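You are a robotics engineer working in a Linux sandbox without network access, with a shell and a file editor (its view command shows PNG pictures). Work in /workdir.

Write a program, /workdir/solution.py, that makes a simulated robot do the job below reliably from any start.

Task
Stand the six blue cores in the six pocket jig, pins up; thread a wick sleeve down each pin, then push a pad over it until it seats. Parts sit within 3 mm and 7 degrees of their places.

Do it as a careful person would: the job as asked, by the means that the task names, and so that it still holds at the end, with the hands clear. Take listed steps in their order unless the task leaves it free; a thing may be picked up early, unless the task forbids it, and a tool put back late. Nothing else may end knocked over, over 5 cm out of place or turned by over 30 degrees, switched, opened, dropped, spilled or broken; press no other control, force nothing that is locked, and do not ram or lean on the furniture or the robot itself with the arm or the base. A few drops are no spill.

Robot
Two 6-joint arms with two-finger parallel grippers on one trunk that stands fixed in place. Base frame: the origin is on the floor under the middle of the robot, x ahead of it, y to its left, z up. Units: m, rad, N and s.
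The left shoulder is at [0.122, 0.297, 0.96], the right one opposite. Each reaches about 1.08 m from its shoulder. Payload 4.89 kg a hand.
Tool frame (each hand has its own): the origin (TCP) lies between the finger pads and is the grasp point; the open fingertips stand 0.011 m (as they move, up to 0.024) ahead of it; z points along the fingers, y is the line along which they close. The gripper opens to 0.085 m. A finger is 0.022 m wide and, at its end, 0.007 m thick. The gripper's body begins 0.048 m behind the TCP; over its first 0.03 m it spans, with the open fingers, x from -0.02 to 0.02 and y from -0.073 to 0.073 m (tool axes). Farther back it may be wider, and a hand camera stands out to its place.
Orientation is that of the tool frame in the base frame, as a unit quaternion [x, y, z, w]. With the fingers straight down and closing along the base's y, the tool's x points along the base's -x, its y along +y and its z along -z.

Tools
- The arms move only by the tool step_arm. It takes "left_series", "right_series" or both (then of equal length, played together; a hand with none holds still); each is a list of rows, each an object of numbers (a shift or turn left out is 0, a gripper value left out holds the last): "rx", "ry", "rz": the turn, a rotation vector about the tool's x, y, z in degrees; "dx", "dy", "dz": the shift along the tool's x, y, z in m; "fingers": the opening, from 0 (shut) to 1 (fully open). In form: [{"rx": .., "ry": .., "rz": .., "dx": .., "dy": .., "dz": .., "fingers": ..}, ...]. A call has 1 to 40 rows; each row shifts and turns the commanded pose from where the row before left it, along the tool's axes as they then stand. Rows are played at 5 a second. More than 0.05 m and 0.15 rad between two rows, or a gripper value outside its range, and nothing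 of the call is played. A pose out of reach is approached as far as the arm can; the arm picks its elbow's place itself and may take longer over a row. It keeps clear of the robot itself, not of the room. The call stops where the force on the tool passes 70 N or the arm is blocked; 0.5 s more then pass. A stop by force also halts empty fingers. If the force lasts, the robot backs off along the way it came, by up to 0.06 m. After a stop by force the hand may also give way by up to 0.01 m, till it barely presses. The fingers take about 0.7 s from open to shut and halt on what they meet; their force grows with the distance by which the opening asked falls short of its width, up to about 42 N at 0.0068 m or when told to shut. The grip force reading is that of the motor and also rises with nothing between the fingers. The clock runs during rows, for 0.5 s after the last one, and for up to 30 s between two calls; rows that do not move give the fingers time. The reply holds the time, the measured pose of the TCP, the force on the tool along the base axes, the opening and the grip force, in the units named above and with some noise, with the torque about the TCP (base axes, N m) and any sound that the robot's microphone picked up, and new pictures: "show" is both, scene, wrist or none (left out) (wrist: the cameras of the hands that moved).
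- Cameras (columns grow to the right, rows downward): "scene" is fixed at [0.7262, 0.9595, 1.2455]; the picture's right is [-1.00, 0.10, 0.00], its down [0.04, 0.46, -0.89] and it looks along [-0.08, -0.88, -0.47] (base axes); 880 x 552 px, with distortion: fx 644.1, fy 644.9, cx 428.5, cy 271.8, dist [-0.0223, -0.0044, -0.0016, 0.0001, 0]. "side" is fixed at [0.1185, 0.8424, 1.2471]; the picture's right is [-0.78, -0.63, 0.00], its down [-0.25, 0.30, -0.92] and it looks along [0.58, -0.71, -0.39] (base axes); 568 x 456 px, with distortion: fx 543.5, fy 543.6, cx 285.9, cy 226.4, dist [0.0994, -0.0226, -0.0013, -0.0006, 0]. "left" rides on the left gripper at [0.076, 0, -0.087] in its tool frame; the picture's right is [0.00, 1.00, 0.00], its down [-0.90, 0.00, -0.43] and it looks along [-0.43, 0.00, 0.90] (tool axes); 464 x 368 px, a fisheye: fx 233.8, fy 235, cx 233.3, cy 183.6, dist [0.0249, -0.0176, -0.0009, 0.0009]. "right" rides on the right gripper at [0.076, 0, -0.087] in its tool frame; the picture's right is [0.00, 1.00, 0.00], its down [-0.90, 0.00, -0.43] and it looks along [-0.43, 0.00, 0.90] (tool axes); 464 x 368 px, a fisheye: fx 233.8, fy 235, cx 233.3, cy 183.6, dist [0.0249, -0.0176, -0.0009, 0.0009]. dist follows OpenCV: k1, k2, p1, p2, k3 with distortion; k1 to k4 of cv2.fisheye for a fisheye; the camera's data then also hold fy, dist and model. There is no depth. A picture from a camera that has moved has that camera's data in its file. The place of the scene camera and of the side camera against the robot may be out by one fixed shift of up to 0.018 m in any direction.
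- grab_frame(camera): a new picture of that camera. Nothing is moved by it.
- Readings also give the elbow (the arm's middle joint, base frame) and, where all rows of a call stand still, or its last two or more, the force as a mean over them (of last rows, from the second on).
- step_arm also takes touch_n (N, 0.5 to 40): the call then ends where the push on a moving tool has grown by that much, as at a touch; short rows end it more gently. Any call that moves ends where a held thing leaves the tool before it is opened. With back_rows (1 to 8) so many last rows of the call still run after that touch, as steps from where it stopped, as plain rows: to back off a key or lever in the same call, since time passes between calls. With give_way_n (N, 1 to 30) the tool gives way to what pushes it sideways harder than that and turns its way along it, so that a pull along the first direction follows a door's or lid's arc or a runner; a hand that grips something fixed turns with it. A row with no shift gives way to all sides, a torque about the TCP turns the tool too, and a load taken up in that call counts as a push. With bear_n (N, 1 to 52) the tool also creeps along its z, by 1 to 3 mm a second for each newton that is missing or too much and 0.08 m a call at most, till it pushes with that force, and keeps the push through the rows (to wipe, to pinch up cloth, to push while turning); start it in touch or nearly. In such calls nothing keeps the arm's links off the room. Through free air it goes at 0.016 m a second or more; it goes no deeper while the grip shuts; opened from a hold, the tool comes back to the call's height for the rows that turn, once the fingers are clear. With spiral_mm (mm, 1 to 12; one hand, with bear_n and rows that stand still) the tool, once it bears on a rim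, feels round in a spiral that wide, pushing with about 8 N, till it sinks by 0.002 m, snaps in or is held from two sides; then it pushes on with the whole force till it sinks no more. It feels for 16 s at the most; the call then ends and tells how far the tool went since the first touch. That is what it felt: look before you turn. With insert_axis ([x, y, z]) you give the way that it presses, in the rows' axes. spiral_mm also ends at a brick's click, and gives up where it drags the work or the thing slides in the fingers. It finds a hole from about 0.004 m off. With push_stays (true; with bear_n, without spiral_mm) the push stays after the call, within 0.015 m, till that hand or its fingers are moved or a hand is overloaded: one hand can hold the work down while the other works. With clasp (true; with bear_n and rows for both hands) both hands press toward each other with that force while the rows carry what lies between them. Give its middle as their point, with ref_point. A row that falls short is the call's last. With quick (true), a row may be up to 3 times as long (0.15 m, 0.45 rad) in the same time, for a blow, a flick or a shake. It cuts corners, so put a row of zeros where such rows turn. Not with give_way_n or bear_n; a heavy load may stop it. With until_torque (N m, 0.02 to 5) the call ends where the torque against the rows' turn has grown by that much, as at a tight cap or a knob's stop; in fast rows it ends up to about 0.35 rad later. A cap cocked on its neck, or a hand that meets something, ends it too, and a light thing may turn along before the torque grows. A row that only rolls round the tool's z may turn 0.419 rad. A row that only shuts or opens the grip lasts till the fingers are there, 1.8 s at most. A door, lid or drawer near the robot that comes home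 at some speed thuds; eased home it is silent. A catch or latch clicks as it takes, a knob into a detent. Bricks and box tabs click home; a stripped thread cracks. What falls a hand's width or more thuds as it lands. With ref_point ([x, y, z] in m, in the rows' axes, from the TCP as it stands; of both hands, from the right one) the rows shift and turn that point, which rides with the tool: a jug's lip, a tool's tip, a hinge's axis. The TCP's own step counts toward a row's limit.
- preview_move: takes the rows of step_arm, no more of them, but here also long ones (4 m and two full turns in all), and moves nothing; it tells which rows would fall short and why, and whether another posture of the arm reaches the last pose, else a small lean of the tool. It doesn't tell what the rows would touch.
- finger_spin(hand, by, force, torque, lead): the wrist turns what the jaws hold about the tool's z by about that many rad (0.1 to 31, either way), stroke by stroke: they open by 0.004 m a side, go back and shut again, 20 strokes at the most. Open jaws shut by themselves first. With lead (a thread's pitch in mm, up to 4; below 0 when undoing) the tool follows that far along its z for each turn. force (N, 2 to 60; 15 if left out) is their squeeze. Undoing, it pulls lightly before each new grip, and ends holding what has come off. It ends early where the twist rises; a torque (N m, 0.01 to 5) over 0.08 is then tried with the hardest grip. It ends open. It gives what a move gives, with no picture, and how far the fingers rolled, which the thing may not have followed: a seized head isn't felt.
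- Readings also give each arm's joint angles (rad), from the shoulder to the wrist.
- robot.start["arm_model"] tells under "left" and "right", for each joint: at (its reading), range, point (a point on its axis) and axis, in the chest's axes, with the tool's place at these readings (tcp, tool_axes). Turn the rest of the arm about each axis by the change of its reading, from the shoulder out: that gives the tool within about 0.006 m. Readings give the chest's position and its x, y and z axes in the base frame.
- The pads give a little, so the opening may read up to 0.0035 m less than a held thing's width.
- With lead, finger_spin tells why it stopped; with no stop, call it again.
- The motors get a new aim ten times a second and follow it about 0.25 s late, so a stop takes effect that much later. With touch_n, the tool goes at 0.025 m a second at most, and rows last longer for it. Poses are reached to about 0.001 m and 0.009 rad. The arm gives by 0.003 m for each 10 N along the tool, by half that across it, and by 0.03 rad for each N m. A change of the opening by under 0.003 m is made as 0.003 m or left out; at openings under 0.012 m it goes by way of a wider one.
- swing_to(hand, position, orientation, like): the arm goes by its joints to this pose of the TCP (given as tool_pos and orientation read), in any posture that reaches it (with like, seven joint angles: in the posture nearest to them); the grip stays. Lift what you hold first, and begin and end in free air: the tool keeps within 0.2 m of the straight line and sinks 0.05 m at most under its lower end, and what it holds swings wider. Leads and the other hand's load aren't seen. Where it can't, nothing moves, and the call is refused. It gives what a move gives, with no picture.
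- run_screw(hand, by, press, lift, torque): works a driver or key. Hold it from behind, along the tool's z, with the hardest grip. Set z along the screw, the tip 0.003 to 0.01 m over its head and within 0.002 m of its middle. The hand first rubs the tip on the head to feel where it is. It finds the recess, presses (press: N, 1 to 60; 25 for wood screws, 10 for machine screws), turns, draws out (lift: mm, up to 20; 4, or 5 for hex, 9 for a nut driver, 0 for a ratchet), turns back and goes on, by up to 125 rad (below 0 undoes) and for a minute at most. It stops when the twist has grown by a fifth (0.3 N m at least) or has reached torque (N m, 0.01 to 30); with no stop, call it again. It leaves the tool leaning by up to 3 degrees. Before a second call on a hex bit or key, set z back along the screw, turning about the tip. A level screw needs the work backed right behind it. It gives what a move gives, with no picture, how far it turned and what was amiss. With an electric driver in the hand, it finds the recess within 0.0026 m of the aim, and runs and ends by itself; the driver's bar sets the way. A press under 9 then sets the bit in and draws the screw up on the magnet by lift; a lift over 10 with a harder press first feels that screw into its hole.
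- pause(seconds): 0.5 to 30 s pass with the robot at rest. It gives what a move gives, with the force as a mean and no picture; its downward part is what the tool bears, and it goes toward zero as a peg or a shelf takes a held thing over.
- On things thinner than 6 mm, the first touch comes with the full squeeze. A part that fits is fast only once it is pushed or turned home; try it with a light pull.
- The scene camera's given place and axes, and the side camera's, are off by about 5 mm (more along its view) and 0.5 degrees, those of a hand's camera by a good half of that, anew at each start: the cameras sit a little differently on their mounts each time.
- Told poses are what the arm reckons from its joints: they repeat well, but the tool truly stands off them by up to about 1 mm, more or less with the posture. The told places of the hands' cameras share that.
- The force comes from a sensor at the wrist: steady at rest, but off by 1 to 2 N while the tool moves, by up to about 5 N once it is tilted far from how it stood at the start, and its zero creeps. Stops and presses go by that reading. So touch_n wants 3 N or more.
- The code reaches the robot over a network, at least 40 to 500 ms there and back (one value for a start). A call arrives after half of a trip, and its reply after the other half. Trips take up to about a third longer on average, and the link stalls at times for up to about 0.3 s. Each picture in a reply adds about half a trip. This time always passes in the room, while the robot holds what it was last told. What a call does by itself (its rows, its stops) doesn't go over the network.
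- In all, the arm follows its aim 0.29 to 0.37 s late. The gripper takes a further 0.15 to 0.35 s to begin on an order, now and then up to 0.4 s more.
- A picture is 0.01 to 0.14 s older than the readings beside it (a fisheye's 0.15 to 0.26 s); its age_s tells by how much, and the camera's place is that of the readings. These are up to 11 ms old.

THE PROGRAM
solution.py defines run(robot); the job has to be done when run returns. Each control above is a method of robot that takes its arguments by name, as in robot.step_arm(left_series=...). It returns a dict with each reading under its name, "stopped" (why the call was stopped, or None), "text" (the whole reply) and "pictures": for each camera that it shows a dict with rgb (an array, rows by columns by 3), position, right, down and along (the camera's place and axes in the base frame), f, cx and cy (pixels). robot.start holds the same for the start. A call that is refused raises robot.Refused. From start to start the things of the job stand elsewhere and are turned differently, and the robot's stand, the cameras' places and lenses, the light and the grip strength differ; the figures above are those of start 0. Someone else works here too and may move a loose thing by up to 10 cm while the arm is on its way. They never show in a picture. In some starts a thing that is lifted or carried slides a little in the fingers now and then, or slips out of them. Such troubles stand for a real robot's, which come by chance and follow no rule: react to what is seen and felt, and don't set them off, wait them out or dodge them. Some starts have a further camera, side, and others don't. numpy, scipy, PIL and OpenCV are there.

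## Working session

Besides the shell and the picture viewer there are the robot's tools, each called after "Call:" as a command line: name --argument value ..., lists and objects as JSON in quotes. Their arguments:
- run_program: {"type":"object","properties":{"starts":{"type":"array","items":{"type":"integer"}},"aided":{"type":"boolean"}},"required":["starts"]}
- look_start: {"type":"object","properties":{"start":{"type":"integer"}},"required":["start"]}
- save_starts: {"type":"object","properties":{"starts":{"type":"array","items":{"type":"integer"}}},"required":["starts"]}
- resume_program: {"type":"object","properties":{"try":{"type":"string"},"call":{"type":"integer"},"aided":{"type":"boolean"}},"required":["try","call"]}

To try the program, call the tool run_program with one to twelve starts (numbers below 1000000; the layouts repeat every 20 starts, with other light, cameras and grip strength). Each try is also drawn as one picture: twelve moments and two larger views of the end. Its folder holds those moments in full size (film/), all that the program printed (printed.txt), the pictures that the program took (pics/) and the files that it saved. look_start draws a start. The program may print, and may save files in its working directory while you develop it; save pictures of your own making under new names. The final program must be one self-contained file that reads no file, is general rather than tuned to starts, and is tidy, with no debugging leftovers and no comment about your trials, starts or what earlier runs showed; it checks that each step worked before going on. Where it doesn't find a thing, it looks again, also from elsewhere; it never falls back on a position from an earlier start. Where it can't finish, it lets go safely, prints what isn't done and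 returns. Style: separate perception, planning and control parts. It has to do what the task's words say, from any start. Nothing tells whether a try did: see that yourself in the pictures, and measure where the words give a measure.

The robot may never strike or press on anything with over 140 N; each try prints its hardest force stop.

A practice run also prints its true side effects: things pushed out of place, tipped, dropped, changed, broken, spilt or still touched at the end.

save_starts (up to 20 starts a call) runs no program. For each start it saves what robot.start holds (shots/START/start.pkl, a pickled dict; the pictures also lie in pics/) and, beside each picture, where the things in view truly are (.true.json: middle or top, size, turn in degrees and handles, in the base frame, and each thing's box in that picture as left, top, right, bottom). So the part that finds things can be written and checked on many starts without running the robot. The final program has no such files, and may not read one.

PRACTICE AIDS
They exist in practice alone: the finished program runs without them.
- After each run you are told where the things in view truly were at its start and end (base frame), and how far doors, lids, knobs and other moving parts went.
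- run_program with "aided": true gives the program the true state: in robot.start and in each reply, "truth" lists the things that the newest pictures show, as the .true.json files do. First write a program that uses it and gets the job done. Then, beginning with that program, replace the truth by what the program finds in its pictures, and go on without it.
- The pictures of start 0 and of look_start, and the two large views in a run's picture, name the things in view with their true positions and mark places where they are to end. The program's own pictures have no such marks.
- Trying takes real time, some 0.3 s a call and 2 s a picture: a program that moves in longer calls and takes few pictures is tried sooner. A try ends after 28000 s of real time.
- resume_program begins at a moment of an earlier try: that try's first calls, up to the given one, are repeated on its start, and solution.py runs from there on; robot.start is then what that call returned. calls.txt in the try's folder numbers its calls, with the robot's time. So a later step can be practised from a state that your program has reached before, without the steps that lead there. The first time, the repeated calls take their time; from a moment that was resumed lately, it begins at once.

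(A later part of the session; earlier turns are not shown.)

```bash
cd /workdir; ls; ls src dev; wc -l src/*; ls runs | tail -20
```

```text
dev
old
pics
runs
shots
solution.py
src
start0
dev:
__pycache__
aid.py
ba0.py
base.py
build.py
cache.py
cal_cache
cam.py
data.py
e1.py
e10.py
e11.py
e12.py
e2.py
e3.py
e4.py
e5.py
e6.py
e7.py
e8.py
e9.py
ed.py
exp_aided.py
exp_core.py
exp_drop.py
exp_dropjob.py
exp_head.py
exp_job.py
exp_pad.py
exp_pad2.py
exp_sleeve.py
exp_survey.py
exp_x.py
final.py
layouts.pkl
layouts.py
lib.py
lib_old.py
mk_worlds.py
mont.py
plot.py
stat_held.py
stat_pad.py
stat_slide.py
stat_slip.py
t_a.py
t_bin.py
t_blue.py
t_blue2.py
t_cal.py
t_col.py
t_confirm.py
t_core.py
t_dbg.py
t_dbg2.py
t_dbg3.py
t_dbg4.py
t_end.py
t_find.py
t_fing.py
t_fit.py
t_flip.py
t_flip2.py
t_held.py
t_held2.py
t_hover.py
t_insp.py
t_insp2.py
t_lean.py
t_lost.py
t_lost2.py
t_lost3.py
t_lost4.py
t_lost5.py
t_nook.py
t_nook2.py
t_ov.py
t_plan.py
t_recov.py
t_shape.py
t_show.py
t_sl.py
t_stack.py
t_stack0.py
t_stack2.py
t_stack3.py
t_stack4.py
t_stand.py
t_tray.py
t_yaw.py

src:
00_head.py
01_trace.py
05_parts.py
10_cam.py
11_fit.py
12_jig.py
14_find.py
16_measure.py
30_kin.py
31_hand.py
32_world.py
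34_plan.py
50_arm.py
60_scout.py
62_handler.py
70_job.py
    68 src/00_head.py
    51 src/01_trace.py
   137 src/05_parts.py
   133 src/10_cam.py
   109 src/11_fit.py
    97 src/12_jig.py
   272 src/14_find.py
    78 src/16_measure.py
    86 src/30_kin.py
    36 src/31_hand.py
   111 src/32_world.py
   312 src/34_plan.py
   166 src/50_arm.py
   160 src/60_scout.py
   234 src/62_handler.py
   106 src/70_job.py
  2156 total
020_start110
020_start112
020_start113
020_start115
020_start116
020_start117
020_start118
020_start119
021_start119
021_start200
021_start202
021_start203
021_start205
021_start206
021_start209
021_start211
021_start213
021_start214
021_start216
021_start219
```

```bash
cd /workdir; cat src/00_head.py src/05_parts.py src/32_world.py src/34_plan.py
```

```text
"""Stand six cores in the pocket jig, thread a sleeve on each pin, seat a pad over it.

The file has four parts: perception (cameras and what is measured with them), planning
(kinematics, clearances, grasps and paths), control (guarded motion) and the job itself.
Lengths are in metres, poses are 4 x 4 matrices in the robot's base frame.
"""
import copy
import itertools
from contextlib import suppress
from dataclasses import dataclass, field, replace

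import cv2
import numpy as np
from scipy.optimize import least_squares
from scipy.spatial import cKDTree
from scipy.spatial.transform import Rotation

MM = 0.001
X, Y, Z = np.eye(3)
HANDS = ("left", "right")


def unit(v):
    return v / np.linalg.norm(v, axis=-1, keepdims=True)


def turn(vector):
    """Rotation matrix of a rotation vector."""
    return cv2.Rodrigues(np.asarray(vector, float))[0]


def turn_vector(rotation):
    return Rotation.from_matrix(rotation).as_rotvec()


def make_pose(position, rotation=np.eye(3)):
    pose = np.eye(4)
    pose[:3, :3], pose[:3, 3] = rotation, position
    return pose


def inverse(pose):
    return make_pose(-pose[:3, :3].T @ pose[:3, 3], pose[:3, :3].T)


def apply(pose, points):
    return np.asarray(points, float) @ pose[:3, :3].T + pose[:3, 3]


def shifted(pose, shift):
    return make_pose(pose[:3, 3] + shift, pose[:3, :3])


def heading(angle):
    return np.array([np.cos(angle), np.sin(angle), 0.0])


def signed_angle(a, b, axis):
    """Angle about the axis that takes direction a to direction b."""
    cross = (a[1] * b[2] - a[2] * b[1], a[2] * b[0] - a[0] * b[2], a[0] * b[1] - a[1] * b[0])
    return np.arctan2(axis @ cross, a @ b - (a @ axis) * (b @ axis))


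def tool_pose(position, yaw=0.0, tilt=0.0):
    """Fingers down and the camera towards the robot, then tilted and yawed (degrees)."""
    down = np.diag([-1.0, 1.0, -1.0])
    return make_pose(position, turn(Z * np.radians(yaw)) @ down @ turn(Y * np.radians(tilt)))


# --------------------------------------------------------------------------------------
# Parts and fixtures. A part's frame has its origin at the foot, x along its width and
# z along its pin or bore. The jig's frame lies amid the pockets' rims, with x along the
# row and y towards the robot.
# --------------------------------------------------------------------------------------

class Prism:
    """A convex solid along z, given in mm: a rectangle with corners rounded to this radius."""

    def __init__(self, width, thickness, low, high, radius=0.0, x=0.0, y=0.0):
        self.rounded = radius > 0
        self.low = np.array([x - width / 2, y - thickness / 2, low]) * MM
        self.high = np.array([x + width / 2, y + thickness / 2, high]) * MM
        count = 24 if self.rounded else 4
        angles = (np.arange(count) + 0.5) * 2 * np.pi / count
        circle = np.column_stack([np.cos(angles), np.sin(angles), np.zeros(count)])
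        inner = np.sign(circle) * [width / 2 - radius, thickness / 2 - radius, 0]
        self.corners = (inner + radius * circle + [x, y, 0]) * MM
        self.sides = np.roll(self.corners, -1, axis=0) - self.corners
        self.normals = np.vstack([unit(np.cross(self.sides, Z)), -Z, Z])
        self.levels = np.append((self.normals[:-2] * self.corners).sum(axis=1), [-low * MM, high * MM])

    def edges(self, eye):
        """Start and run of each edge that shows from the eye, the silhouette included."""
        facing = self.normals @ eye > self.levels
        front, starts, runs = facing[:-2], [], []
        for cap, level in zip(facing[-2:], (self.low[2], self.high[2])):
            if cap or self.high[2] > self.low[2]:
                starts.append(self.corners[front | cap] + level * Z)
                runs.append(self.sides[front | cap])
        upright = (front != np.roll(front, 1)) | (front & (not self.rounded))
        starts.append(self.corners[upright] + self.low[2] * Z)
        runs.append(np.tile((self.high - self.low) * Z, (upright.sum(), 1)))
        return np.vstack(starts), np.vstack(runs)

    def shifted(self, shift):
        other = copy.copy(self)
        other.low, other.high = self.low + shift, self.high + shift
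        other.corners, other.levels = self.corners + shift * (X + Y), self.levels + self.normals @ shift
        return other

    @property
    def vertices(self):
        return np.vstack([self.corners + level * Z for level in (self.low[2], self.high[2])])

    def hides(self, points, eye):
        rates = (eye - points) @ self.normals.T + 1e-12
        crossings = (self.levels - 0.2 * MM - points @ self.normals.T) / rates
        enter = np.where(rates < 0, crossings, 0).max(axis=1)
        return enter < np.where(rates > 0, crossings, 1).min(axis=1)


@dataclass(frozen=True, eq=False)
class Kind:
    """A kind of thing: the solids that a camera sees, and the boxes that the hand keeps off."""
    name: str
    looks: tuple
    bulk: tuple
    width: float = 0.0     # between the jaws
    seat: float = 0.0      # height of its foot over the pocket's rim when it is in place

    @property
    def length(self):
        return self.bulk[-1].high[2]


CELL, FLANGE = Prism(21.6, 12.2, 2.4, 21.4, x=-1.9), Prism(31.6, 18, 37.6, 40, 8)
PIN, PIN_WIDTH = Prism(2.4, 2.4, 46, 80.2, 1.2), 2.4 * MM
CORE = Kind("core", (CELL, Prism(24.2, 13.4, 21.4, 37.6, 3.4, x=-0.8), FLANGE, Prism(3.8, 3.8, 40, 46, 1.9), PIN),
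            (Prism(28, 13, 0, 37), Prism(32, 18, 37, 40), Prism(2.4, 2.4, 40, 80)), 28 * MM, -20 * MM)
SLEEVE = Kind("sleeve", (Prism(5.8, 5.8, 0, 22, 2.9), Prism(3.4, 3.4, 22, 22, 1.7)), (Prism(6, 6, 0, 22),), 6 * MM, 26 * MM)
PAD = Kind("pad", (Prism(31.5, 17.6, 0, 30, 7.9), Prism(6.4, 6.4, 0, 0, 3.2), Prism(6.4, 6.4, 30, 30, 3.2)),
           (Prism(32, 18, 0, 30),), 32 * MM, 20 * MM)
LAYERS = (CORE, SLEEVE, PAD)
SQUEEZED_PAD = (Prism(30, 17.6, 0, 30, 7.7), *PAD.looks[1:])
LIT_PAD_TOP = (Prism(32.7, 18.8, 30, 30, 8.5),)       # a bright face shows a little larger than it is
RACKED_SLEEVE = (Prism(5.8, 5.8, 7, 22, 2.9), SLEEVE.looks[1])
RACK_HOLES = [np.array([(index - 2.5) * 34, 0, 5]) * MM for index in range(6)]
RACK = Kind("rack", (Prism(204, 40, 12, 12),), (Prism(204, 40, 0, 12),))
TRAY = Kind("tray", (Prism(202.5, 182, 12, 12, 10),),
            (Prism(205, 185, 0, 4), *(Prism(205, 4, 0, 14, y=y) for y in (-90.5, 90.5)),
             *(Prism(4, 185, 0, 14, x=x) for x in (-100.5, 100.5))))
POCKET = Kind("pocket", (Prism(41.5, 28, 0, 0), Prism(32, 18, 0, 0)), (Prism(41.5, 28, -26, 0),))

# The grey strip on the camera's side of an open finger, and its middle in the tool frame, less half the opening.
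FINGER_STRIP, FINGER_STRIP_AT = Prism(5.2, 34.3, 0, 0), np.array([10.96, 4.25, -9.37]) * MM

# In the base frame: the robot's trunk, and what is assumed of the bench until the jig is found.
TRUNK = ((-0.15, -0.40, 0.0), (0.13, 0.40, 1.05))
UNSEEN_BENCH = ((0.40, -1.0, 0.0), (1.5, 1.0, 0.86))
BENCH_GUESS = 0.76
WORKSPACE = ((0.40, -0.55), (1.15, 0.68))

POCKETS, POCKET_PITCH, POCKET_HEIGHT = 6, 48 * MM, 26 * MM
POCKET_BLOCK = np.array([41.5, 28.0]) * MM
POCKET_HOLE = np.array([28.0, 14.0]) * MM

# What stands on the bench, as ranges along the jig's x and y, and the height over the bench.
BENCH_TOP = ((-1.5, 0.44), (-1.0, 0.21))
SURVEYED = ((-0.66, 0.46), (-0.24, 0.235))
LOOSE_LAYER = 0.024
FURNITURE = {
    "jig plate": ((-0.166, 0.166), (-0.031, 0.031), 0.006),
    "drawer cabinet": ((-0.05, 0.37), (-0.50, -0.20), 0.22),
    "reject bin": ((-0.24, -0.08), (-0.28, -0.064), 0.09),
    "control box": ((-0.63, -0.268), (-0.30, -0.048), 0.078),
    "emergency stop": ((-0.57, -0.50), (-0.13, -0.06), 0.105),
    "knobs and display": ((-0.63, -0.268), (-0.30, -0.15), 0.17),
    "sample stand": ((-0.297, -0.231), (-0.026, 0.016), 0.028),
    "sample": ((-0.281, -0.247), (-0.015, 0.005), 0.083),
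    "sample's pin": ((-0.267, -0.261), (-0.008, -0.002), 0.093),
    "next station": ((-1.5, -0.65), (-0.30, -0.04), 0.13),
}


@dataclass(eq=False)
class Part:
    kind: Kind
    pose: np.ndarray
    inspected: bool = False

    @property
    def middle(self):
        return apply(self.pose, Z * self.kind.length / 2)

    @property
    def upright(self):
        return abs(self.pose[2, 2]) > 0.7

    @property
    def boxes(self):
        return [(self.pose, box.low, box.high) for box in self.kind.bulk]

    def distance(self, point):
        local = apply(inverse(self.pose), point)
        return min(np.linalg.norm(local - np.clip(local, box.low, box.high)) for box in self.kind.bulk)

class Obstacles:
    """A set of boxes, each given as a frame with its low and high corner in that frame."""

    def __init__(self, boxes):
        self.axes = np.array([frame[:3, :3] for frame, _, _ in boxes])
        self.middles = np.array([apply(frame, np.add(low, high) / 2) for frame, low, high in boxes])
        self.halves = np.array([np.subtract(high, low) / 2 for _, low, high in boxes])

    def distances(self, points, which=slice(None)):
        """Signed distances, one row a box and one column a point."""
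        beyond = np.abs((points - self.middles[which, None]) @ self.axes[which]) - self.halves[which, None]
        return np.linalg.norm(np.maximum(beyond, 0), axis=-1) + np.minimum(beyond.max(axis=-1), 0)


class Body:
    """One arm with its gripper at an opening, and the part that it carries."""

    STEPS = [0.003, 0.004, 0.007, 0.009, 0.012] * 2 + [0.012, 0.016, 0.008, 0.008]
    MARGINS = [0.0, 0.0, 0.002, 0.003, 0.004] * 2 + [0.002, 0.007, 0.005, 0.005]
    LINK_RADII = np.array([0.06] * 6 + [0.066] * 3 + [0.055] * 2)

    def __init__(self, kinematics, opening, load=None, reserve=1.0):
        self.kinematics, self.reserve = kinematics, reserve
        self.clouds = [box_points(*box, step) for box, step in zip(hand_boxes(opening), self.STEPS)]
        if load is not None:
            self.clouds += [apply(load.pose, box_points(box.low, box.high, 0.005)) for box in load.kind.bulk]
        self.margins = np.pad(self.MARGINS, (0, len(self.clouds) - len(self.MARGINS)))
        self.middles = np.array([cloud.mean(axis=0) for cloud in self.clouds])
        self.radii = np.array([np.linalg.norm(cloud - cloud.mean(axis=0), axis=1).max() for cloud in self.clouds])

    def clearance(self, pose, obstacles, enough=0.03):
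        """The least room left at this pose, up to 'enough'; -1 where the pose is out of reach."""
        joints = self.kinematics.reach(pose, self.reserve)
        if joints is None:
            return -1.0
        _, elbow, *wrist = self.kinematics.skeleton(joints)
        links = np.vstack([np.linspace(elbow, wrist[0], 7)[:-1], wrist, np.add(wrist[:-1], wrist[1:]) / 2])
        room = min(enough, (obstacles.distances(links) - self.LINK_RADII).min())
        bounds = obstacles.distances(apply(pose, self.middles)) - self.radii - self.margins
        for index in np.argsort(bounds.min(axis=0)):
            near = np.flatnonzero(bounds[:, index] < room)
            if len(near) == 0:
                break
            room = min(room, obstacles.distances(apply(pose, self.clouds[index]), near).min() - self.margins[index])
        return room

    def passes(self, poses, obstacles, room):
        return all(self.clearance(pose, obstacles, room) >= room for pose in poses)


def pose_gap(first, last):
    """Distance and angle between two poses."""
    angle = np.linalg.norm(turn_vector(first[:3, :3].T @ last[:3, :3]))
    return np.linalg.norm(last[:3, 3] - first[:3, 3]), angle


def straight(first, last, step, turn_step=0.14):
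    """Poses from the first (left out) to the last by the shortest shift and turn."""
    distance, angle = pose_gap(first, last)
    count = max(1, int(np.ceil(max(distance / step, angle / turn_step))))
    swing = turn_vector(first[:3, :3].T @ last[:3, :3])
    return [make_pose(first[:3, 3] + share * (last - first)[:3, 3], first[:3, :3] @ turn(share * swing))
            for share in np.arange(1, count + 1) / count]


def sweep(kinematics, first, last):
    """Poses, one a row, that take the tool across free air with all joints turning evenly."""
    ends, count = [kinematics.solve(pose) for pose in (first, last)], 2
    while True:
        poses = [kinematics.forward(joints) for joints in np.linspace(*ends, count + 1)]
        excess = (np.array([pose_gap(a, b) for a, b in zip(poses, poses[1:])]) / [0.042, 0.135]).max()
        if excess <= 1:
            return poses[1:-1] + [last]
        count = max(count + 1, int(np.ceil(count * excess)))


def exits(body, pose, obstacles):
    """Poses that a straight move up, and perhaps towards the shoulder, reaches without less room; with their cost."""
    room = np.clip(body.clearance(pose, obstacles) - MM, -0.02, 0.01)
    inward = unit((body.kinematics.points[0] - pose[:3, 3]) * [1, 1, 0])
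    found = []
    for rise, pull in itertools.product((0.0, 0.02, 0.045, 0.075, 0.11, 0.15, 0.2), (0.0, 0.05, 0.12)):
        end = shifted(pose, rise * Z + pull * inward)
        if body.passes(straight(pose, end, 0.012)[::-1], obstacles, room):
            found.append((rise + 1.5 * pull, end, body.clearance(end, obstacles)))
    return found


def plan_path(body, start, goal, obstacles):
    """A low and clear way from start to goal, one pose a row: up, across and down. None if there is none."""
    pairs = sorted(itertools.product(exits(body, start, obstacles), exits(body, goal, obstacles)),
                   key=lambda pair: pair[0][0] + pair[1][0])
    for room, ((up, first, first_room), (down, last, last_room)) in itertools.product((0.011, 0.005), pairs):
        if min(first_room, last_room) < room:
            continue
        across = sweep(body.kinematics, first, last)
        halves = [make_pose((a + b)[:3, 3] / 2, a[:3, :3]) for a, b in zip([first] + across, across)]
        if body.passes(across, obstacles, room) and body.passes(halves, obstacles, room / 2):
            before = straight(start, first, 0.025) + [first] * 2 if up else []
            after = [last] * 2 + straight(last, goal, 0.025) if down else []
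            return before + across + after
    return None


def look_poses(mount, target, distances, angles, lead):
    """Tool poses (yaw and tilt in degrees) that show the target by the slope 'lead' over the picture's middle."""
    line = unit(mount.nominal[:3, 2] - lead * mount.nominal[:3, 1])
    for distance, (yaw, tilt) in itertools.product(distances, angles):
        pose = tool_pose(0, yaw, tilt)
        yield shifted(pose, target - apply(pose, mount.nominal[:3, 3] + distance * line))


class World:
    """What is known of the bench: the jig, the holders, the loose parts and what stands in the pockets."""

    def __init__(self):
        self.jig = None
        self.loose, self.holders = [], {}
        self.stacks = [[] for _ in range(POCKETS)]

    @property
    def bench(self):
        """The jig's frame, down on the bench."""
        return shifted(self.jig, -POCKET_HEIGHT * Z)

    def pocket(self, index):
        return self.jig @ make_pose(pocket_offsets()[index] * X)
< truncated lines 334-361 >
...      boxes += part.boxes
        return boxes

    def obstacles(self, without=(), filled=False):
        """All that the arms keep off but for some parts; 'filled' foresees a jig with everything in it."""
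        stacks = [[self.placed(kind, index) for kind in LAYERS] for index in range(POCKETS)] if filled else self.stacks
        parts = [part for part in itertools.chain(self.loose, *stacks) if part not in without]
        return Obstacles([(np.eye(4), *TRUNK), *self.fixtures(), *(box for part in parts for box in part.boxes)])

    def transit_obstacles(self):
        """What the arms keep off on their ways: all that is known, and the layer in which unseen parts may lie."""
        if self.jig is None:
            return Obstacles([(np.eye(4), *TRUNK), (np.eye(4), *UNSEEN_BENCH)])
        xs, ys = BENCH_TOP
        boxes = [(self.bench, (xs[0], ys[0], -0.1), (xs[1], ys[1], LOOSE_LAYER)), *self.fixtures(), *self.seated()]
        return Obstacles([(np.eye(4), *TRUNK), *boxes, *(box for part in self.loose for box in part.boxes)])

    def floor_under(self, point):
        """Height of what a thing lying there rests on."""
        tops = [self.bench[2, 3]]
        for frame, low, high in self.fixtures():
            local = apply(inverse(frame), point)[:2]
            if (local > low[:2]).all() and (local < high[:2]).all():
                tops.append(frame[2, 3] + high[2])
        return max(tops)


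HOVER, RETREAT = 40 * MM, 45 * MM
RELEASE_OPENING = {CORE: 35 * MM, SLEEVE: 16 * MM, PAD: 35 * MM}
ENTRY_HEIGHT = {CORE: 14 * MM, SLEEVE: 74 * MM, PAD: 72 * MM}      # of a part's foot over the rim, before it goes down
HALF_TURN = make_pose(0, turn(Z * np.pi))
SKEWS = np.radians(sorted(itertools.product((0, 10, -10), [0], (0, 10, -10, 20, -20)), key=np.linalg.norm))


@dataclass
class Grasp:
    """A way to take a loose part: with which hand, where the tool stands in the part's frame, how wide it opens.

    In a tight place the tool may come askew, by a turn about its own axes; the closing jaws then square the part.
    """
    hand: str
    part: Part
    tool: np.ndarray
    width: float
    opening: float
    skew: tuple = (0.0, 0.0, 0.0)

    @property
    def pose(self):
        pivot = apply(inverse(self.tool), self.part.kind.length / 2 * Z)
        return self.part.pose @ self.tool @ make_pose(pivot, turn(self.skew)) @ make_pose(-pivot)


@dataclass
class Transfer:
    """A grasp, the part's pose in the hand, and where it is let go: in a pocket, or on the bench if that is None."""
    grasp: Grasp
    held: np.ndarray
    goal: np.ndarray
    pocket: int = None


def slanted_tool(degrees, camera_high, width, height, depth=None):
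    """The tool in a part's frame: it comes from the +y side, at that angle to the part's axis.

    The fingertips stand at that height (mm) on the axis, or with their corners that deep beyond it.
    Once the part stands, the camera is over the tool's axis or under it.
    """
    sine, cosine = np.sin(np.radians(degrees)), np.cos(np.radians(degrees))
    tips = np.array([0, 0 if depth is None else 11 * abs(cosine) - depth, height]) * MM
    along = -cosine * Z - sine * Y
    across = (sine * Z - cosine * Y) * (1 if camera_high else -1)
    return make_pose(tips - fingertip(width) * along, np.column_stack([across, np.cross(along, across), along]))


def body_grip(part, degrees, camera_high):
    """A slanted tool that holds the part low, yet clear of what it lies on and of a core's flange."""
    sine, cosine = np.sin(np.radians(degrees)), np.cos(np.radians(degrees))
    if part.kind is CORE:
        height, depth = min(20, 36 - 11.55 * cosine / sine - 11 * sine), 5.5
    elif part.kind is PAD:
        height, depth = 15 - 9 * cosine, 7.0
    else:
        height, depth = 11 + 8 * sine if part.upright else 11 - 5 * cosine, 2.0
    return slanted_tool(degrees, camera_high, part.kind.width, height, None if part.upright else depth)


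def upward_roll(pose):
    """The turn about a lying part's axis that would point its +y up."""
    return signed_angle(pose[:3, 1], Z, pose[:3, 2])


def grip_frames(part):
    """Frames, in the part's own, that serve as well: +y up if it lies, +z up if it stands."""
    ends = [np.eye(4)]
    if part.kind is not CORE:
        ends.append(make_pose(part.kind.length * Z, turn(Y * np.pi)))
    if part.kind is SLEEVE:
        first = signed_angle(part.pose[:3, 1], -X if part.upright else Z, part.pose[:3, 2])
        rolls = np.radians((0, 20, -20, 45, -45, 90, -90) if part.upright else [0])
        frames = [make_pose(0, turn(Z * (first + roll))) @ end for roll in rolls for end in ends]
    else:
        frames = [side @ end for side in (np.eye(4), HALF_TURN) for end in ends]
    return [frame for frame in frames if (part.pose @ frame)[2, 2 if part.upright else 1] > 0]


def seating_grips(part):
    """Grips from which a part can be put in its place, the best first: the frame gripped, and the tool in it."""
    leans = (45, 50, 40, 55, 35)
    if part.upright and part.kind is not CORE:
        leans = (0, 10, 20) if part.kind is SLEEVE else (30, 40, 20, 10)
    cameras = (False,) if part.upright and part.kind is SLEEVE else (False, True)
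    for lean, camera_high, frame in itertools.product(leans, cameras, grip_frames(part)):
        yield frame, body_grip(part, lean, camera_high)


def shifting_grips(part):
    """Grips that only serve to lay a part elsewhere, the steepest first: the tool in the part's frame, and the width."""
    crosswise = make_pose(PAD.length / 2 * Z, turn(Y * np.pi / 2)) @ make_pose(-PAD.length / 2 * Z)
    ways = [(np.eye(4), part.kind.width)]
    if part.kind is PAD and not part.upright:
        ways.append((crosswise, PAD.length))
    leans = (90, 80, 100, 70, 110, 60, 120, 50, 130, 42, 138)
    if part.upright:
        leans = (35, 45) if part.kind is CORE else (0, 15, 30)
    rises, asides = {CORE: ((0, 2), [0]), SLEEVE: ([0], [0]), PAD: ((0, 2.5, 5), (0, 5, -5))}[part.kind]
    frame, (up, along) = grip_frames(part)[0], (Z, 0 * Y) if part.upright else (Y, Z)
    for rise, aside, lean, (way, width), camera_high in itertools.product(rises, asides, leans, ways, (False, True)):
        yield frame @ way @ shifted(body_grip(part, lean, camera_high), (rise * up + aside * along) * MM), width
    if part.kind is CORE and not part.upright:      # the pin gives a hold however the core is rolled or hemmed in
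        for swing, height, lean, camera_high in itertools.product((0, 20, -20), (59, 70), (90, 75, 105, 60, 120), (False, True)):
            roll = make_pose(0, turn(Z * (upward_roll(part.pose) + np.radians(swing))))
            yield roll @ slanted_tool(lean, camera_high, PIN_WIDTH, height, 5), PIN_WIDTH


def layings(part, spot):
    """Ways to set a part down on a spot, each as it is let go and as it then settles.

    One that lies rolled over need only be turned back half way: it then falls flat by itself.
    """
    kind, frame = part.kind, grip_frames(part)[0]
    pitch, roll = (0, 0) if part.upright else (FLAT_ATTITUDES[kind][0][0], -upward_roll(part.pose @ frame))
    for yaw, left in itertools.product((-90, -60, -120, -30, -150, 90, 60, 120, 30, 150, 0, 180),
                                       (0, 0.55 * roll) if abs(roll) > 0.3 else [0]):
        flat = turn(Z * np.radians(yaw)) @ turn(X * np.radians(pitch))
        yield [Part(kind, resting_pose(kind, rotation, kind.length / 2 * Z, spot, spot[2]) @ inverse(frame))
               for rotation in (flat @ turn(Z * left), flat)]


def release_height(kind, tool):
    """Height of a part's foot over the pocket's rim at which a tool, standing so in its frame, lets go."""
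    if kind is not CORE:
        return kind.seat + 3.2 * MM
    lowest_corner = apply(tool, fingertip(kind.width) * Z)[2] - FINGER_WIDTH / 2 * abs(tool[2, 0])
    return -min(7 * MM, lowest_corner - 2.5 * MM)


class Planner:
    """Chooses hands, grips and poses that the arms can reach without touching anything."""

    # The gap at each open finger and the least room round the hand, from ample to tight.
    MARGINS = np.array([(5, 1.8), (3.5, 1.2), (2.5, 0.4)]) * MM

    def __init__(self, world, kinematics):
        self.world, self.kinematics = world, kinematics
        self.failed, self.blocked, self.bodies = [], [], {}

    def body(self, hand, opening):
        key = hand, round(opening / MM)
        if key not in self.bodies:
            self.bodies[key] = Body(self.kinematics[hand], opening)
        return self.bodies[key]

    def hands_for(self, point):
        """The hands, that on the point's side first."""
        return HANDS if point[1] > 0.02 else HANDS[::-1]

    def has_failed(self, pose):
        gaps = (pose_gap(pose, other) for other in self.failed)
        return any(distance < 8 * MM and angle < 0.06 for distance, angle in gaps)

    def can_grasp(self, grasp, obstacles, room):
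        poses = [shifted(grasp.pose, height * Z) for height in (0, HOVER, 0.3 * HOVER)]
        return self.body(grasp.hand, grasp.opening).passes(poses, obstacles, room) and not self.has_failed(grasp.pose)

    def seat_for(self, hand, kind, tool, pockets, obstacles):
        """A pocket and the pose in it for a frame held with the tool standing so in it; None if there is none."""
        body, height = self.body(hand, RELEASE_OPENING[kind]), release_height(kind, tool)
        yaws = (0, 20, -20, 45, -45) if kind is SLEEVE else (0,)
        for yaw, index in itertools.product(yaws, pockets):
            goal = self.world.pocket(index) @ make_pose(height * Z, turn(Z * np.radians(yaw)))
            pose = goal @ tool
            poses = [pose, shifted(pose, (ENTRY_HEIGHT[kind] - height) * Z), shifted(pose, -RETREAT * pose[:3, 2])]
            if body.passes(poses, obstacles, 0.5 * MM) and not self.has_failed(pose):
                return index, goal
        return None

    def seating(self, part, pockets, obstacles):
        """A transfer that puts the part in its place, in the farthest of the pockets that will do; or None."""
        pockets = sorted(pockets, key=lambda index: -np.linalg.norm(self.world.pocket(index)[:3, 3] - part.middle))
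        options, seats = list(itertools.product(self.MARGINS, self.hands_for(part.middle), seating_grips(part))), {}
        # A pad creeps in its light hold, which only a camera over it sees; the others show best from under the tool.
        options.sort(key=lambda option: (option[-1][1][2, 0] > 0) != (part.kind is PAD))
        for (gap, room), hand, (frame, tool) in options:
            grasp, key = Grasp(hand, part, frame @ tool, part.kind.width, part.kind.width + 2 * gap), (hand, tool.tobytes())
            if seats.get(key, True) and self.can_grasp(grasp, obstacles, room):
                seats[key] = self.seat_for(hand, part.kind, tool, pockets, obstacles)
                if seats[key]:
                    index, goal = seats[key]
                    side = inverse(frame) if part.kind is CORE else np.eye(4)
                    return Transfer(grasp, inverse(tool) @ side, goal @ side, index)
        return None

    def free_spots(self, near, obstacles):
        """Places on the bench before the jig with room all round, the nearest first."""
        spots = apply(self.world.bench, grid(np.array([-0.05, 0.11, 0]), X, Y, 0.4, 0.06, 0.02).reshape(-1, 3))
        room = obstacles.distances(spots + 5 * MM * Z)
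        room = np.where((obstacles.middles[:, 2] + obstacles.halves[:, 2] > spots[0, 2] + MM)[:, None], room, 1).min(axis=0)
        chosen = []
        for index in np.argsort(np.linalg.norm(spots - near, axis=1) - 4 * np.minimum(room, 0.07)):
            if room[index] > 0.035 and all(np.linalg.norm(spots[index] - spot) > 0.05 for spot in chosen + self.blocked):
                chosen.append(spots[index])
        return chosen

    def shifting(self, part, pockets):
        """A transfer that lays the part where, and turned so that, it can be seated in one of the pockets; or None."""
        kind, obstacles, others = part.kind, self.world.obstacles(), self.world.obstacles([part])
        grips = list(shifting_grips(part))
        for skew, (gap, room) in itertools.product(SKEWS if kind is PAD else SKEWS[:1], self.MARGINS):
            spread = 2 * gap + np.tan(np.abs(skew)) @ [FINGER_WIDTH / 2, 0, FINGER_WIDTH]
            grasps = [Grasp(hand, part, tool, width, width + spread, skew)
                      for hand in self.hands_for(part.middle) for tool, width in grips]
            grasps = [grasp for grasp in grasps if self.can_grasp(grasp, obstacles, room)]
            for spot in self.free_spots(part.middle, others) if grasps else ():
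                for laid, settled in layings(part, spot):
                    grasp = next((grasp for grasp in grasps
                                  if self.can_grasp(replace(grasp, part=laid, skew=SKEWS[0]), others, room)), None)
                    if grasp and self.seating(settled, pockets, self.world.obstacles([part], filled=kind is PAD)):
                        return Transfer(grasp, inverse(grasp.tool), laid.pose)
        return None

    def next_transfer(self, kind):
        """The next move for parts of this kind: one into its place if any allows it, else one to a better spot."""
        parts, pockets, obstacles = self.world.parts(kind), self.world.waiting(kind), self.world.obstacles()
        transfers = itertools.chain((self.seating(part, pockets, obstacles) for part in parts),
                                    (self.shifting(part, pockets) for part in parts))
        return next(filter(None, transfers), None)

    def hemmed_in(self, pad):
        """Whether a pad lies so that no hand could take it to its place once the jig is filled."""
        return self.seating(pad, range(POCKETS), self.world.obstacles(self.world.parts(PAD), filled=True)) is None

    def over_pocket(self, index, height, opening, yaw_sets, hands):
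        """A hand and its poses, with the fingertips round a pocket's pin at that height, for one of the sets of yaws."""
        pocket, obstacles = self.world.pocket(index), self.world.obstacles(sum(self.world.stacks, []))
        facing = pocket[:3, :3] @ turn(-Z * np.pi / 2)
        for tilt, hand, yaws in itertools.product((0, -8, -16), hands, yaw_sets):
            turns = [facing @ turn(Y * np.radians(tilt)) @ tool_pose(0, yaw)[:3, :3] for yaw in yaws]
            poses = [make_pose(apply(pocket, height * Z) - fingertip(opening) * axes[:, 2], axes) for axes in turns]
            ends = [shifted(pose, rise * Z) for pose in poses for rise in (-10 * MM, HOVER)]
            if self.body(hand, opening).passes(ends, obstacles, MM):
                return hand, poses
        return None

    def viewpoints(self, hand, opening, poses):
        """Those of the poses that the hand can take with room to spare."""
        body, obstacles = self.body(hand, opening), self.world.transit_obstacles()
        return (pose for pose in poses if body.clearance(pose, obstacles, 0.012) >= 0.012)
```

```bash
cd /workdir; sed -n 1,50p src/32_world.py >/dev/null; grep -n "class World" -r src; sed -n '/class World/,/def obstacles/p' src/*.py; cat src/50_arm.py src/60_scout.py
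```

```text
src/34_plan.py:3:class World:
class World:
    """What is known of the bench: the jig, the holders, the loose parts and what stands in the pockets."""

    def __init__(self):
        self.jig = None
        self.loose, self.holders = [], {}
        self.stacks = [[] for _ in range(POCKETS)]

    @property
    def bench(self):
        """The jig's frame, down on the bench."""
        return shifted(self.jig, -POCKET_HEIGHT * Z)

    def pocket(self, index):
        return self.jig @ make_pose(pocket_offsets()[index] * X)

    def placed(self, kind, index):
        return Part(kind, shifted(self.pocket(index), kind.seat * Z))

    def parts(self, kind):
        """The loose parts of one kind, the nearest to the jig first, so that none is carried over the others."""
        parts = (part for part in self.loose if part.kind is kind)
        return sorted(parts, key=lambda part: np.linalg.norm(part.middle - self.jig[:3, 3]))

    def wanted(self, kind):
        """How many parts of this kind are not in place yet."""
        return sum(len(stack) <= LAYERS.index(kind) for stack in self.stacks)

    def waiting(self, kind):
        """The pockets in which a part of this kind comes next."""
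        return [index for index, stack in enumerate(self.stacks) if len(stack) == LAYERS.index(kind)]

    def furniture(self):
        return [(self.bench, (xs[0], ys[0], -0.1), (xs[1], ys[1], top)) for xs, ys, top in FURNITURE.values()]

    def seated(self):
        return [box for stack in self.stacks for part in stack for box in part.boxes]

    def fixtures(self):
        xs, ys = BENCH_TOP
        boxes = [(self.bench, (xs[0], ys[0], -0.1), (xs[1], ys[1], 0)), *self.furniture()]
        for part in [Part(POCKET, self.pocket(index)) for index in range(POCKETS)] + list(self.holders.values()):
            boxes += part.boxes
        return boxes

    def obstacles(self, without=(), filled=False):


# ======================================================================================
# Control
# ======================================================================================

class Trouble(Exception):
    """A step did not go as planned."""


class Surprise(Trouble):
    """The bench is not as it was thought to be, at least about this spot."""

    def __init__(self, message, spot=None):
        super().__init__(message)
        self.spot = spot


class NoWay(Trouble):
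    """No clear path leads to a pose."""


class Slip(Trouble):
    """The robot stopped because what it held seemed to leave the fingers."""


class Link:
    """The robot and its latest readings."""

    def __init__(self, robot):
        self.robot, self.readings = robot, dict(robot.start)

    def step(self, **arguments):
        try:
            reply = self.robot.step_arm(**arguments)
        except self.robot.Refused as refusal:
            raise Trouble(f"the robot refused a move: {refusal}") from refusal
        self.readings.update(reply)
        trace_call(arguments, reply)
        return reply


def row_between(before, after):
    step = inverse(before) @ after
    values = np.round([*step[:3, 3], *np.degrees(turn_vector(step[:3, :3]))], 6)
    return dict(zip(("dx", "dy", "dz", "rx", "ry", "rz"), map(float, values)))


class Arm:
    """One arm: its readings, its camera, its motions and the part that it holds."""

    FULL_OPENING = 0.085
    ROWS_A_CALL = 40

    def __init__(self, link, name):
        self.link, self.name, self.load = link, name, None
        self.kinematics = Kinematics(link.readings, name)
        told = View(link.readings["pictures"][name], Mount(np.eye(4)), self.opening).told
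        self.mount = Mount(inverse(self.pose) @ told)

    def reading(self, key):
        return self.link.readings[f"{self.name}_{key}"]

    @property
    def pose(self):
        return make_pose(self.reading("tool_pos"), Rotation.from_quat(self.reading("orientation")).as_matrix())

    @property
    def opening(self):
        return max(0.0, self.reading("width"))

    def play(self, poses, opening=None, still=0, look=False, **options):
        """Run through the poses, one a row, and return why the robot stopped early, if it did.

        The fingers close on the way, but open only on arrival.
        """
        opens_at = None if opening is None else 0 if opening < self.opening else len(poses)
        poses = poses + [poses[-1] if poses else self.pose] * still
        for end in reversed(range(len(poses), 0, -self.ROWS_A_CALL)):
            first = max(0, end - self.ROWS_A_CALL)
            rows = list(map(row_between, [self.pose] + poses[first:end], poses[first:end]))
            if opens_at in range(first, end):
                rows[opens_at - first]["fingers"] = float(np.clip(opening / self.FULL_OPENING, 0, 1))
            if look and end == len(poses):
                options["show"] = "wrist"
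            reply = self.link.step(**{f"{self.name}_series": rows}, **options)
            if reply["stopped"] or "out of reach" in reply["text"]:
                return reply["stopped"] or "out of reach"
        return None

    def follow(self, poses, **options):
        """Run through the poses and make sure that the last one is reached."""
        goal = poses[-1] if poses else self.pose
        for _ in range(2):
            stopped = self.play(poses, **options)
            if stopped and "left the tool" in stopped:
                raise Slip(f"the {self.name} hand lost its hold")
            if stopped:
                raise Surprise(f"the {self.name} arm stopped: {stopped}")
            distance, angle = pose_gap(self.pose, goal)
            if distance < 6 * MM and angle < 0.04:
                return
            trace("  short", distance * 1000, angle)
            poses = straight(self.pose, goal, 0.01)
        raise Trouble(f"the {self.name} arm fell short by {distance / MM:.0f} mm")

    def shift(self, shift, **options):
        self.follow(straight(self.pose, shifted(self.pose, shift), 0.015), **options)

    def lower(self, goal, force, step=4 * MM):
        """Line up over the goal and come down on it until the tool meets that force; returns the height left."""
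        over = shifted(goal, (self.pose - goal)[2, 3] * Z)
        self.play(straight(self.pose, over, step, 0.03) + [over] + straight(over, goal, step), touch_n=force)
        return (self.pose - goal)[2, 3]

    def grip(self, opening):
        """Drive the fingers to an opening and return the one that they reach."""
        for _ in range(2):
            if not self.play([], opening=opening, still=1):
                break
        return self.opening

    def view(self):
        """The picture that came with the latest reply."""
        trace_view(self)
        return View(self.link.readings["pictures"][self.name], self.mount, self.opening)

    def look(self):
        self.play([], still=1, look=True)
        return self.view()


class Mover:
    """Takes either hand to a pose along a clear path, with the other hand out of the way."""

    PARKED = {"left": tool_pose([0.45, 0.62, 1.05]), "right": tool_pose([0.45, -0.62, 1.05])}

    def __init__(self, robot, world):
        link = Link(robot)
        self.arms = {hand: Arm(link, hand) for hand in HANDS}
        self.world, self.active = world, HANDS[0]

    @property
    def hands(self):
        """Both hands, the one at work first."""
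        return sorted(HANDS, key=lambda hand: hand != self.active)

    def path(self, hand, goal, opening=None):
        arm = self.arms[hand]
        body = Body(arm.kinematics, min(arm.opening, arm.opening if opening is None else opening), arm.load, reserve=0.3)
        path = plan_path(body, arm.pose, goal, self.world.transit_obstacles())
        if path is None:
            raise NoWay(f"the {hand} arm has no clear way")
        return path

    def park(self, hand):
        if pose_gap(self.arms[hand].pose, self.PARKED[hand])[0] > 0.02:
            self.arms[hand].follow(self.path(hand, self.PARKED[hand]))

    def go(self, hand, goal, opening=None, look=False):
        """Take a hand to a pose; with 'look', return the picture from there."""
        path, arm = self.path(hand, goal, opening), self.arms[hand]
        self.park(next(other for other in HANDS if other != hand))
        self.active = hand
        arm.follow(path, opening=opening, still=2 if look else 1, look=look)
        return arm.view() if look else None


class Scout:
    """Takes the hand cameras to where they see well, and keeps the world up to date from their pictures."""

    # Ways to look, each a list of alternatives: the tool's yaw and tilt in degrees.
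    ABOVE, SLANTED = [(0, 10), (0, 0), (0, -10), (0, -20)], [(0, -32)]
    FROM_RIGHT, FROM_LEFT = ([(70 * side, 0), (70 * side, -10), (55 * side, -10), (40 * side, -15)] for side in (1, -1))
    ROUNDS = [[[(yaw, -15), (yaw, 0), (0.7 * yaw, -15), (0.7 * yaw, -30), (0.4 * yaw, -30)] for yaw in yaws]
              for yaws in ((70, 0, -70), (95, 25, -45), (45, -25, -95))]
    STATIONS = {"left": (-0.03, 0.15, 0.33), "right": (-0.2, -0.38, -0.54)}      # along the jig's row

    def __init__(self, world, planner, mover):
        self.world, self.planner, self.mover = world, planner, mover
        self.surveys = self.misses = 0

    def look_at(self, point, distances, angles, lead, hands=None):
        """A picture of the point from the first of these viewpoints that a hand can get to, or None."""
        for hand in hands or self.mover.hands:
            arm = self.mover.arms[hand]
            poses = look_poses(arm.mount, point, distances, angles, lead)
            for pose in itertools.islice(self.planner.viewpoints(hand, arm.opening, poses), 3):
                with suppress(NoWay):
                    return self.mover.go(hand, pose, look=True)
        return None

    def look_round(self, point, distances, hands=None):
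        """Pictures of a point from three sides, and from others after a miss."""
        views = (self.look_at(point, distances, angles, 0.2, hands) for angles in self.ROUNDS[self.misses % 3])
        return [view for view in views if view]

    def scan(self, hand, angles):
        """Pictures of one hand's side of the bench."""
        spots = (apply(self.world.bench, [along, 0.04, 0]) for along in self.STATIONS[hand])
        views = (self.look_at(spot, (0.27, 0.3, 0.33, 0.36), angles, 0.08, [hand]) for spot in spots)
        return [view for view in views if view]

    def orient(self):
        """Find the jig, calibrate both cameras on it and take stock of the bench."""
        trace_tag("first")
        self.world.jig = None
        places = ((0.66, 0.22), (0.66, 0.0), (0.66, 0.4), (0.54, 0.1), (0.78, 0.1))
        sightings = (find_jig(self.mover.go("left", tool_pose([x, y, 1.02], 0, -20), look=True)) for x, y in places)
        self.world.jig = next((jig for jig in sightings if jig is not None), None)
        if self.world.jig is None:
            raise Trouble("the jig is nowhere to be seen")
        views, jigs = [], []
        for hand, along in (("left", 0.0), ("right", -0.06)):
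            trace_tag("cal")
            middle = apply(self.world.jig, along * X)
            seen = [self.look_at(middle, (0.18, 0.2, 0.23, 0.26, 0.3), angles, 0.08, [hand])
                    for angles in (self.FROM_RIGHT, self.ABOVE, self.SLANTED, self.FROM_LEFT)]
            seen = [view for view in seen if view]
            jigs.append(calibrate(seen, self.world.jig) if len(seen) > 1 else None)
            if jigs[-1] is None:
                raise Trouble(f"the {hand} camera could not make out the jig")
            self.world.jig = jigs[-1]
            trace_tag("scan")
            views += seen + self.scan(hand, self.ABOVE)
        mean = np.mean(jigs, axis=0)
        self.world.jig = jig_pose(mean[:3, 3], np.arctan2(mean[1, 0], mean[0, 0]))
        self.take_stock(views)

    def survey(self, spot=None):
        """Look over the whole bench again, each time from elsewhere, and closely about a spot."""
        views, angles = [], (self.ABOVE, self.FROM_RIGHT, self.FROM_LEFT)[self.surveys % 3]
        self.surveys += 1
        trace_tag("search")
        if spot is not None:
            views += self.look_round(np.array([*spot[:2], self.world.bench[2, 3]]), (0.2, 0.23, 0.27))
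        for hand in self.mover.hands:
            views += self.scan(hand, angles + self.ABOVE)
        self.take_stock(views)

    def take_stock(self, views):
        world = self.world
        high, low = (Overhead(views, world.jig, world.furniture() + world.seated(), height) for height in (14 * MM, 4 * MM))
        for kind, sign in ((RACK, 1), (TRAY, -1)):
            holder = high.find_holder(views, kind, sign)
            if holder:
                world.holders[kind] = holder
        former, world.loose = world.loose, find_racked(views, world.holders[RACK]) if RACK in world.holders else []
        for kind, overheads in ((CORE, [high]), (PAD, [high]), (SLEEVE, [high, low])):
            lacking = max(0, world.wanted(kind) - len(world.parts(kind)))
            sources = [overhead.spots(*SIGNATURES[kind]) for overhead in overheads]
            if kind is not CORE:
                sources.append(part.middle for part in former if part.kind is kind)
            found = find_loose(kind, sources, views, world.floor_under, world.loose) if lacking else []
            if len(found) > lacking:
                found = list(itertools.islice(filter(self.inspect, found[:lacking + 6]), lacking))
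            world.loose += found
        trace_stock(world)

    def inspect(self, part, hands=None):
        """Measure a loose part and its neighbours from close by; returns whether it is there."""
        trace_tag("inspect", part.kind.name)
        views = self.look_round(part.middle, (0.15, 0.17, 0.2, 0.24), hands or self.planner.hands_for(part.middle))
        for other in {part, *(other for other in self.world.loose if np.linalg.norm(other.middle - part.middle) < 0.065)}:
            near = best_views(views, other.middle)
            if other is part or (len(near) == 3 and not other.inspected):
                pose, support = fit_closely(other, near, self.world.floor_under(other.middle)) if near else (None, 0)
                trace("  inspect", other.kind.name, other is part, len(near), support, pose is not None and truth_off(other.kind, pose), TRACE.get("fit"))
                if support > (CLEAR_FIT if other.kind is PAD else FAINT_FIT):
                    other.pose, other.inspected = pose, True
        self.misses = 0 if part.inspected else self.misses + 1
        return part.inspected

    def confirm(self, part, view):
        """Whether a picture from over a part shows it where it was; if so, its place is refined."""
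        pose, support = recheck(part, view)
        trace("  confirm", support, (pose - part.pose)[:3, 3] * 1000, truth_off(part.kind, pose))
        part.inspected = support > FAINT_FIT and np.linalg.norm(Part(part.kind, pose).middle - part.middle) < 3.3 * MM
        if part.inspected:
            part.pose = pose
        return part.inspected

    def pocket_shift(self, view, index):
        """By how much a pocket, or the pin in it, is off its believed place in this very picture."""
        layers, believed = [len(stack) for stack in self.world.stacks], self.world.pocket(index)
        jig, support = locate_jig(view, self.world.jig, layers)
        pocket = jig @ inverse(self.world.jig) @ believed
        trace("  jig", support, (pocket - believed)[:3, 3] * 1000)
        if layers[index]:
            pocket, support = locate_pin(view, pocket, layers[index])
            trace("  pin", support, (pocket - believed)[:3, 3] * 1000)
        return (pocket - believed)[:3, 3]

    def find_seated(self, kind, index):
        """The part of this kind that stands in a pocket, as seen from the front; None if there is none."""
        trace_tag("seated", kind.name, index)
        pocket, views, part = self.world.pocket(index), [], None
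        for yaw in (0, 35, -35):
            view = self.look_at(apply(pocket, 30 * MM * Z), (0.12, 0.15, 0.18), [(yaw, -48), (yaw, -40), (yaw, -30)], 0.3)
            if view is None:
                continue
            views.append(view)
            if kind is SLEEVE:
                evidence, even, sure = np.mean([sleeve_share(view, pocket) for view in views]), 0.5, 0.65
                pose = self.world.placed(kind, index).pose
            else:
                (pose, evidence), even, sure = fit_seated(kind, views, pocket), 0.36, 0.4
            trace("  seated", kind.name, index, evidence, (pose - self.world.placed(kind, index).pose)[:3, 3] * 1000, truth_off(kind, pose))
            part = Part(kind, pose) if evidence > even else None
            if evidence > sure:
                break
        if not views:
            raise Trouble(f"pocket {index + 1} cannot be seen")
        return part

    def pad_yaw(self, index, pad):
        """By how much the pad on a pin is turned against its pocket; None if that cannot be made out."""
        trace_tag("yaw", index)
        pocket = self.world.pocket(index)
        for yaw in (0, 40):
            view = self.look_at(apply(pad.pose, PAD.length * Z), (0.14, 0.16, 0.19), [(yaw, -20), (yaw, -10), (yaw, -30)], 0.25)
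            angle = pad_yaw(view, pocket, (pad.pose - pocket)[2, 3]) if view else None
            trace("  yaw", angle and np.degrees(angle), truth_off(PAD, pad.pose))
            if angle is not None:
                return angle
        return None
```

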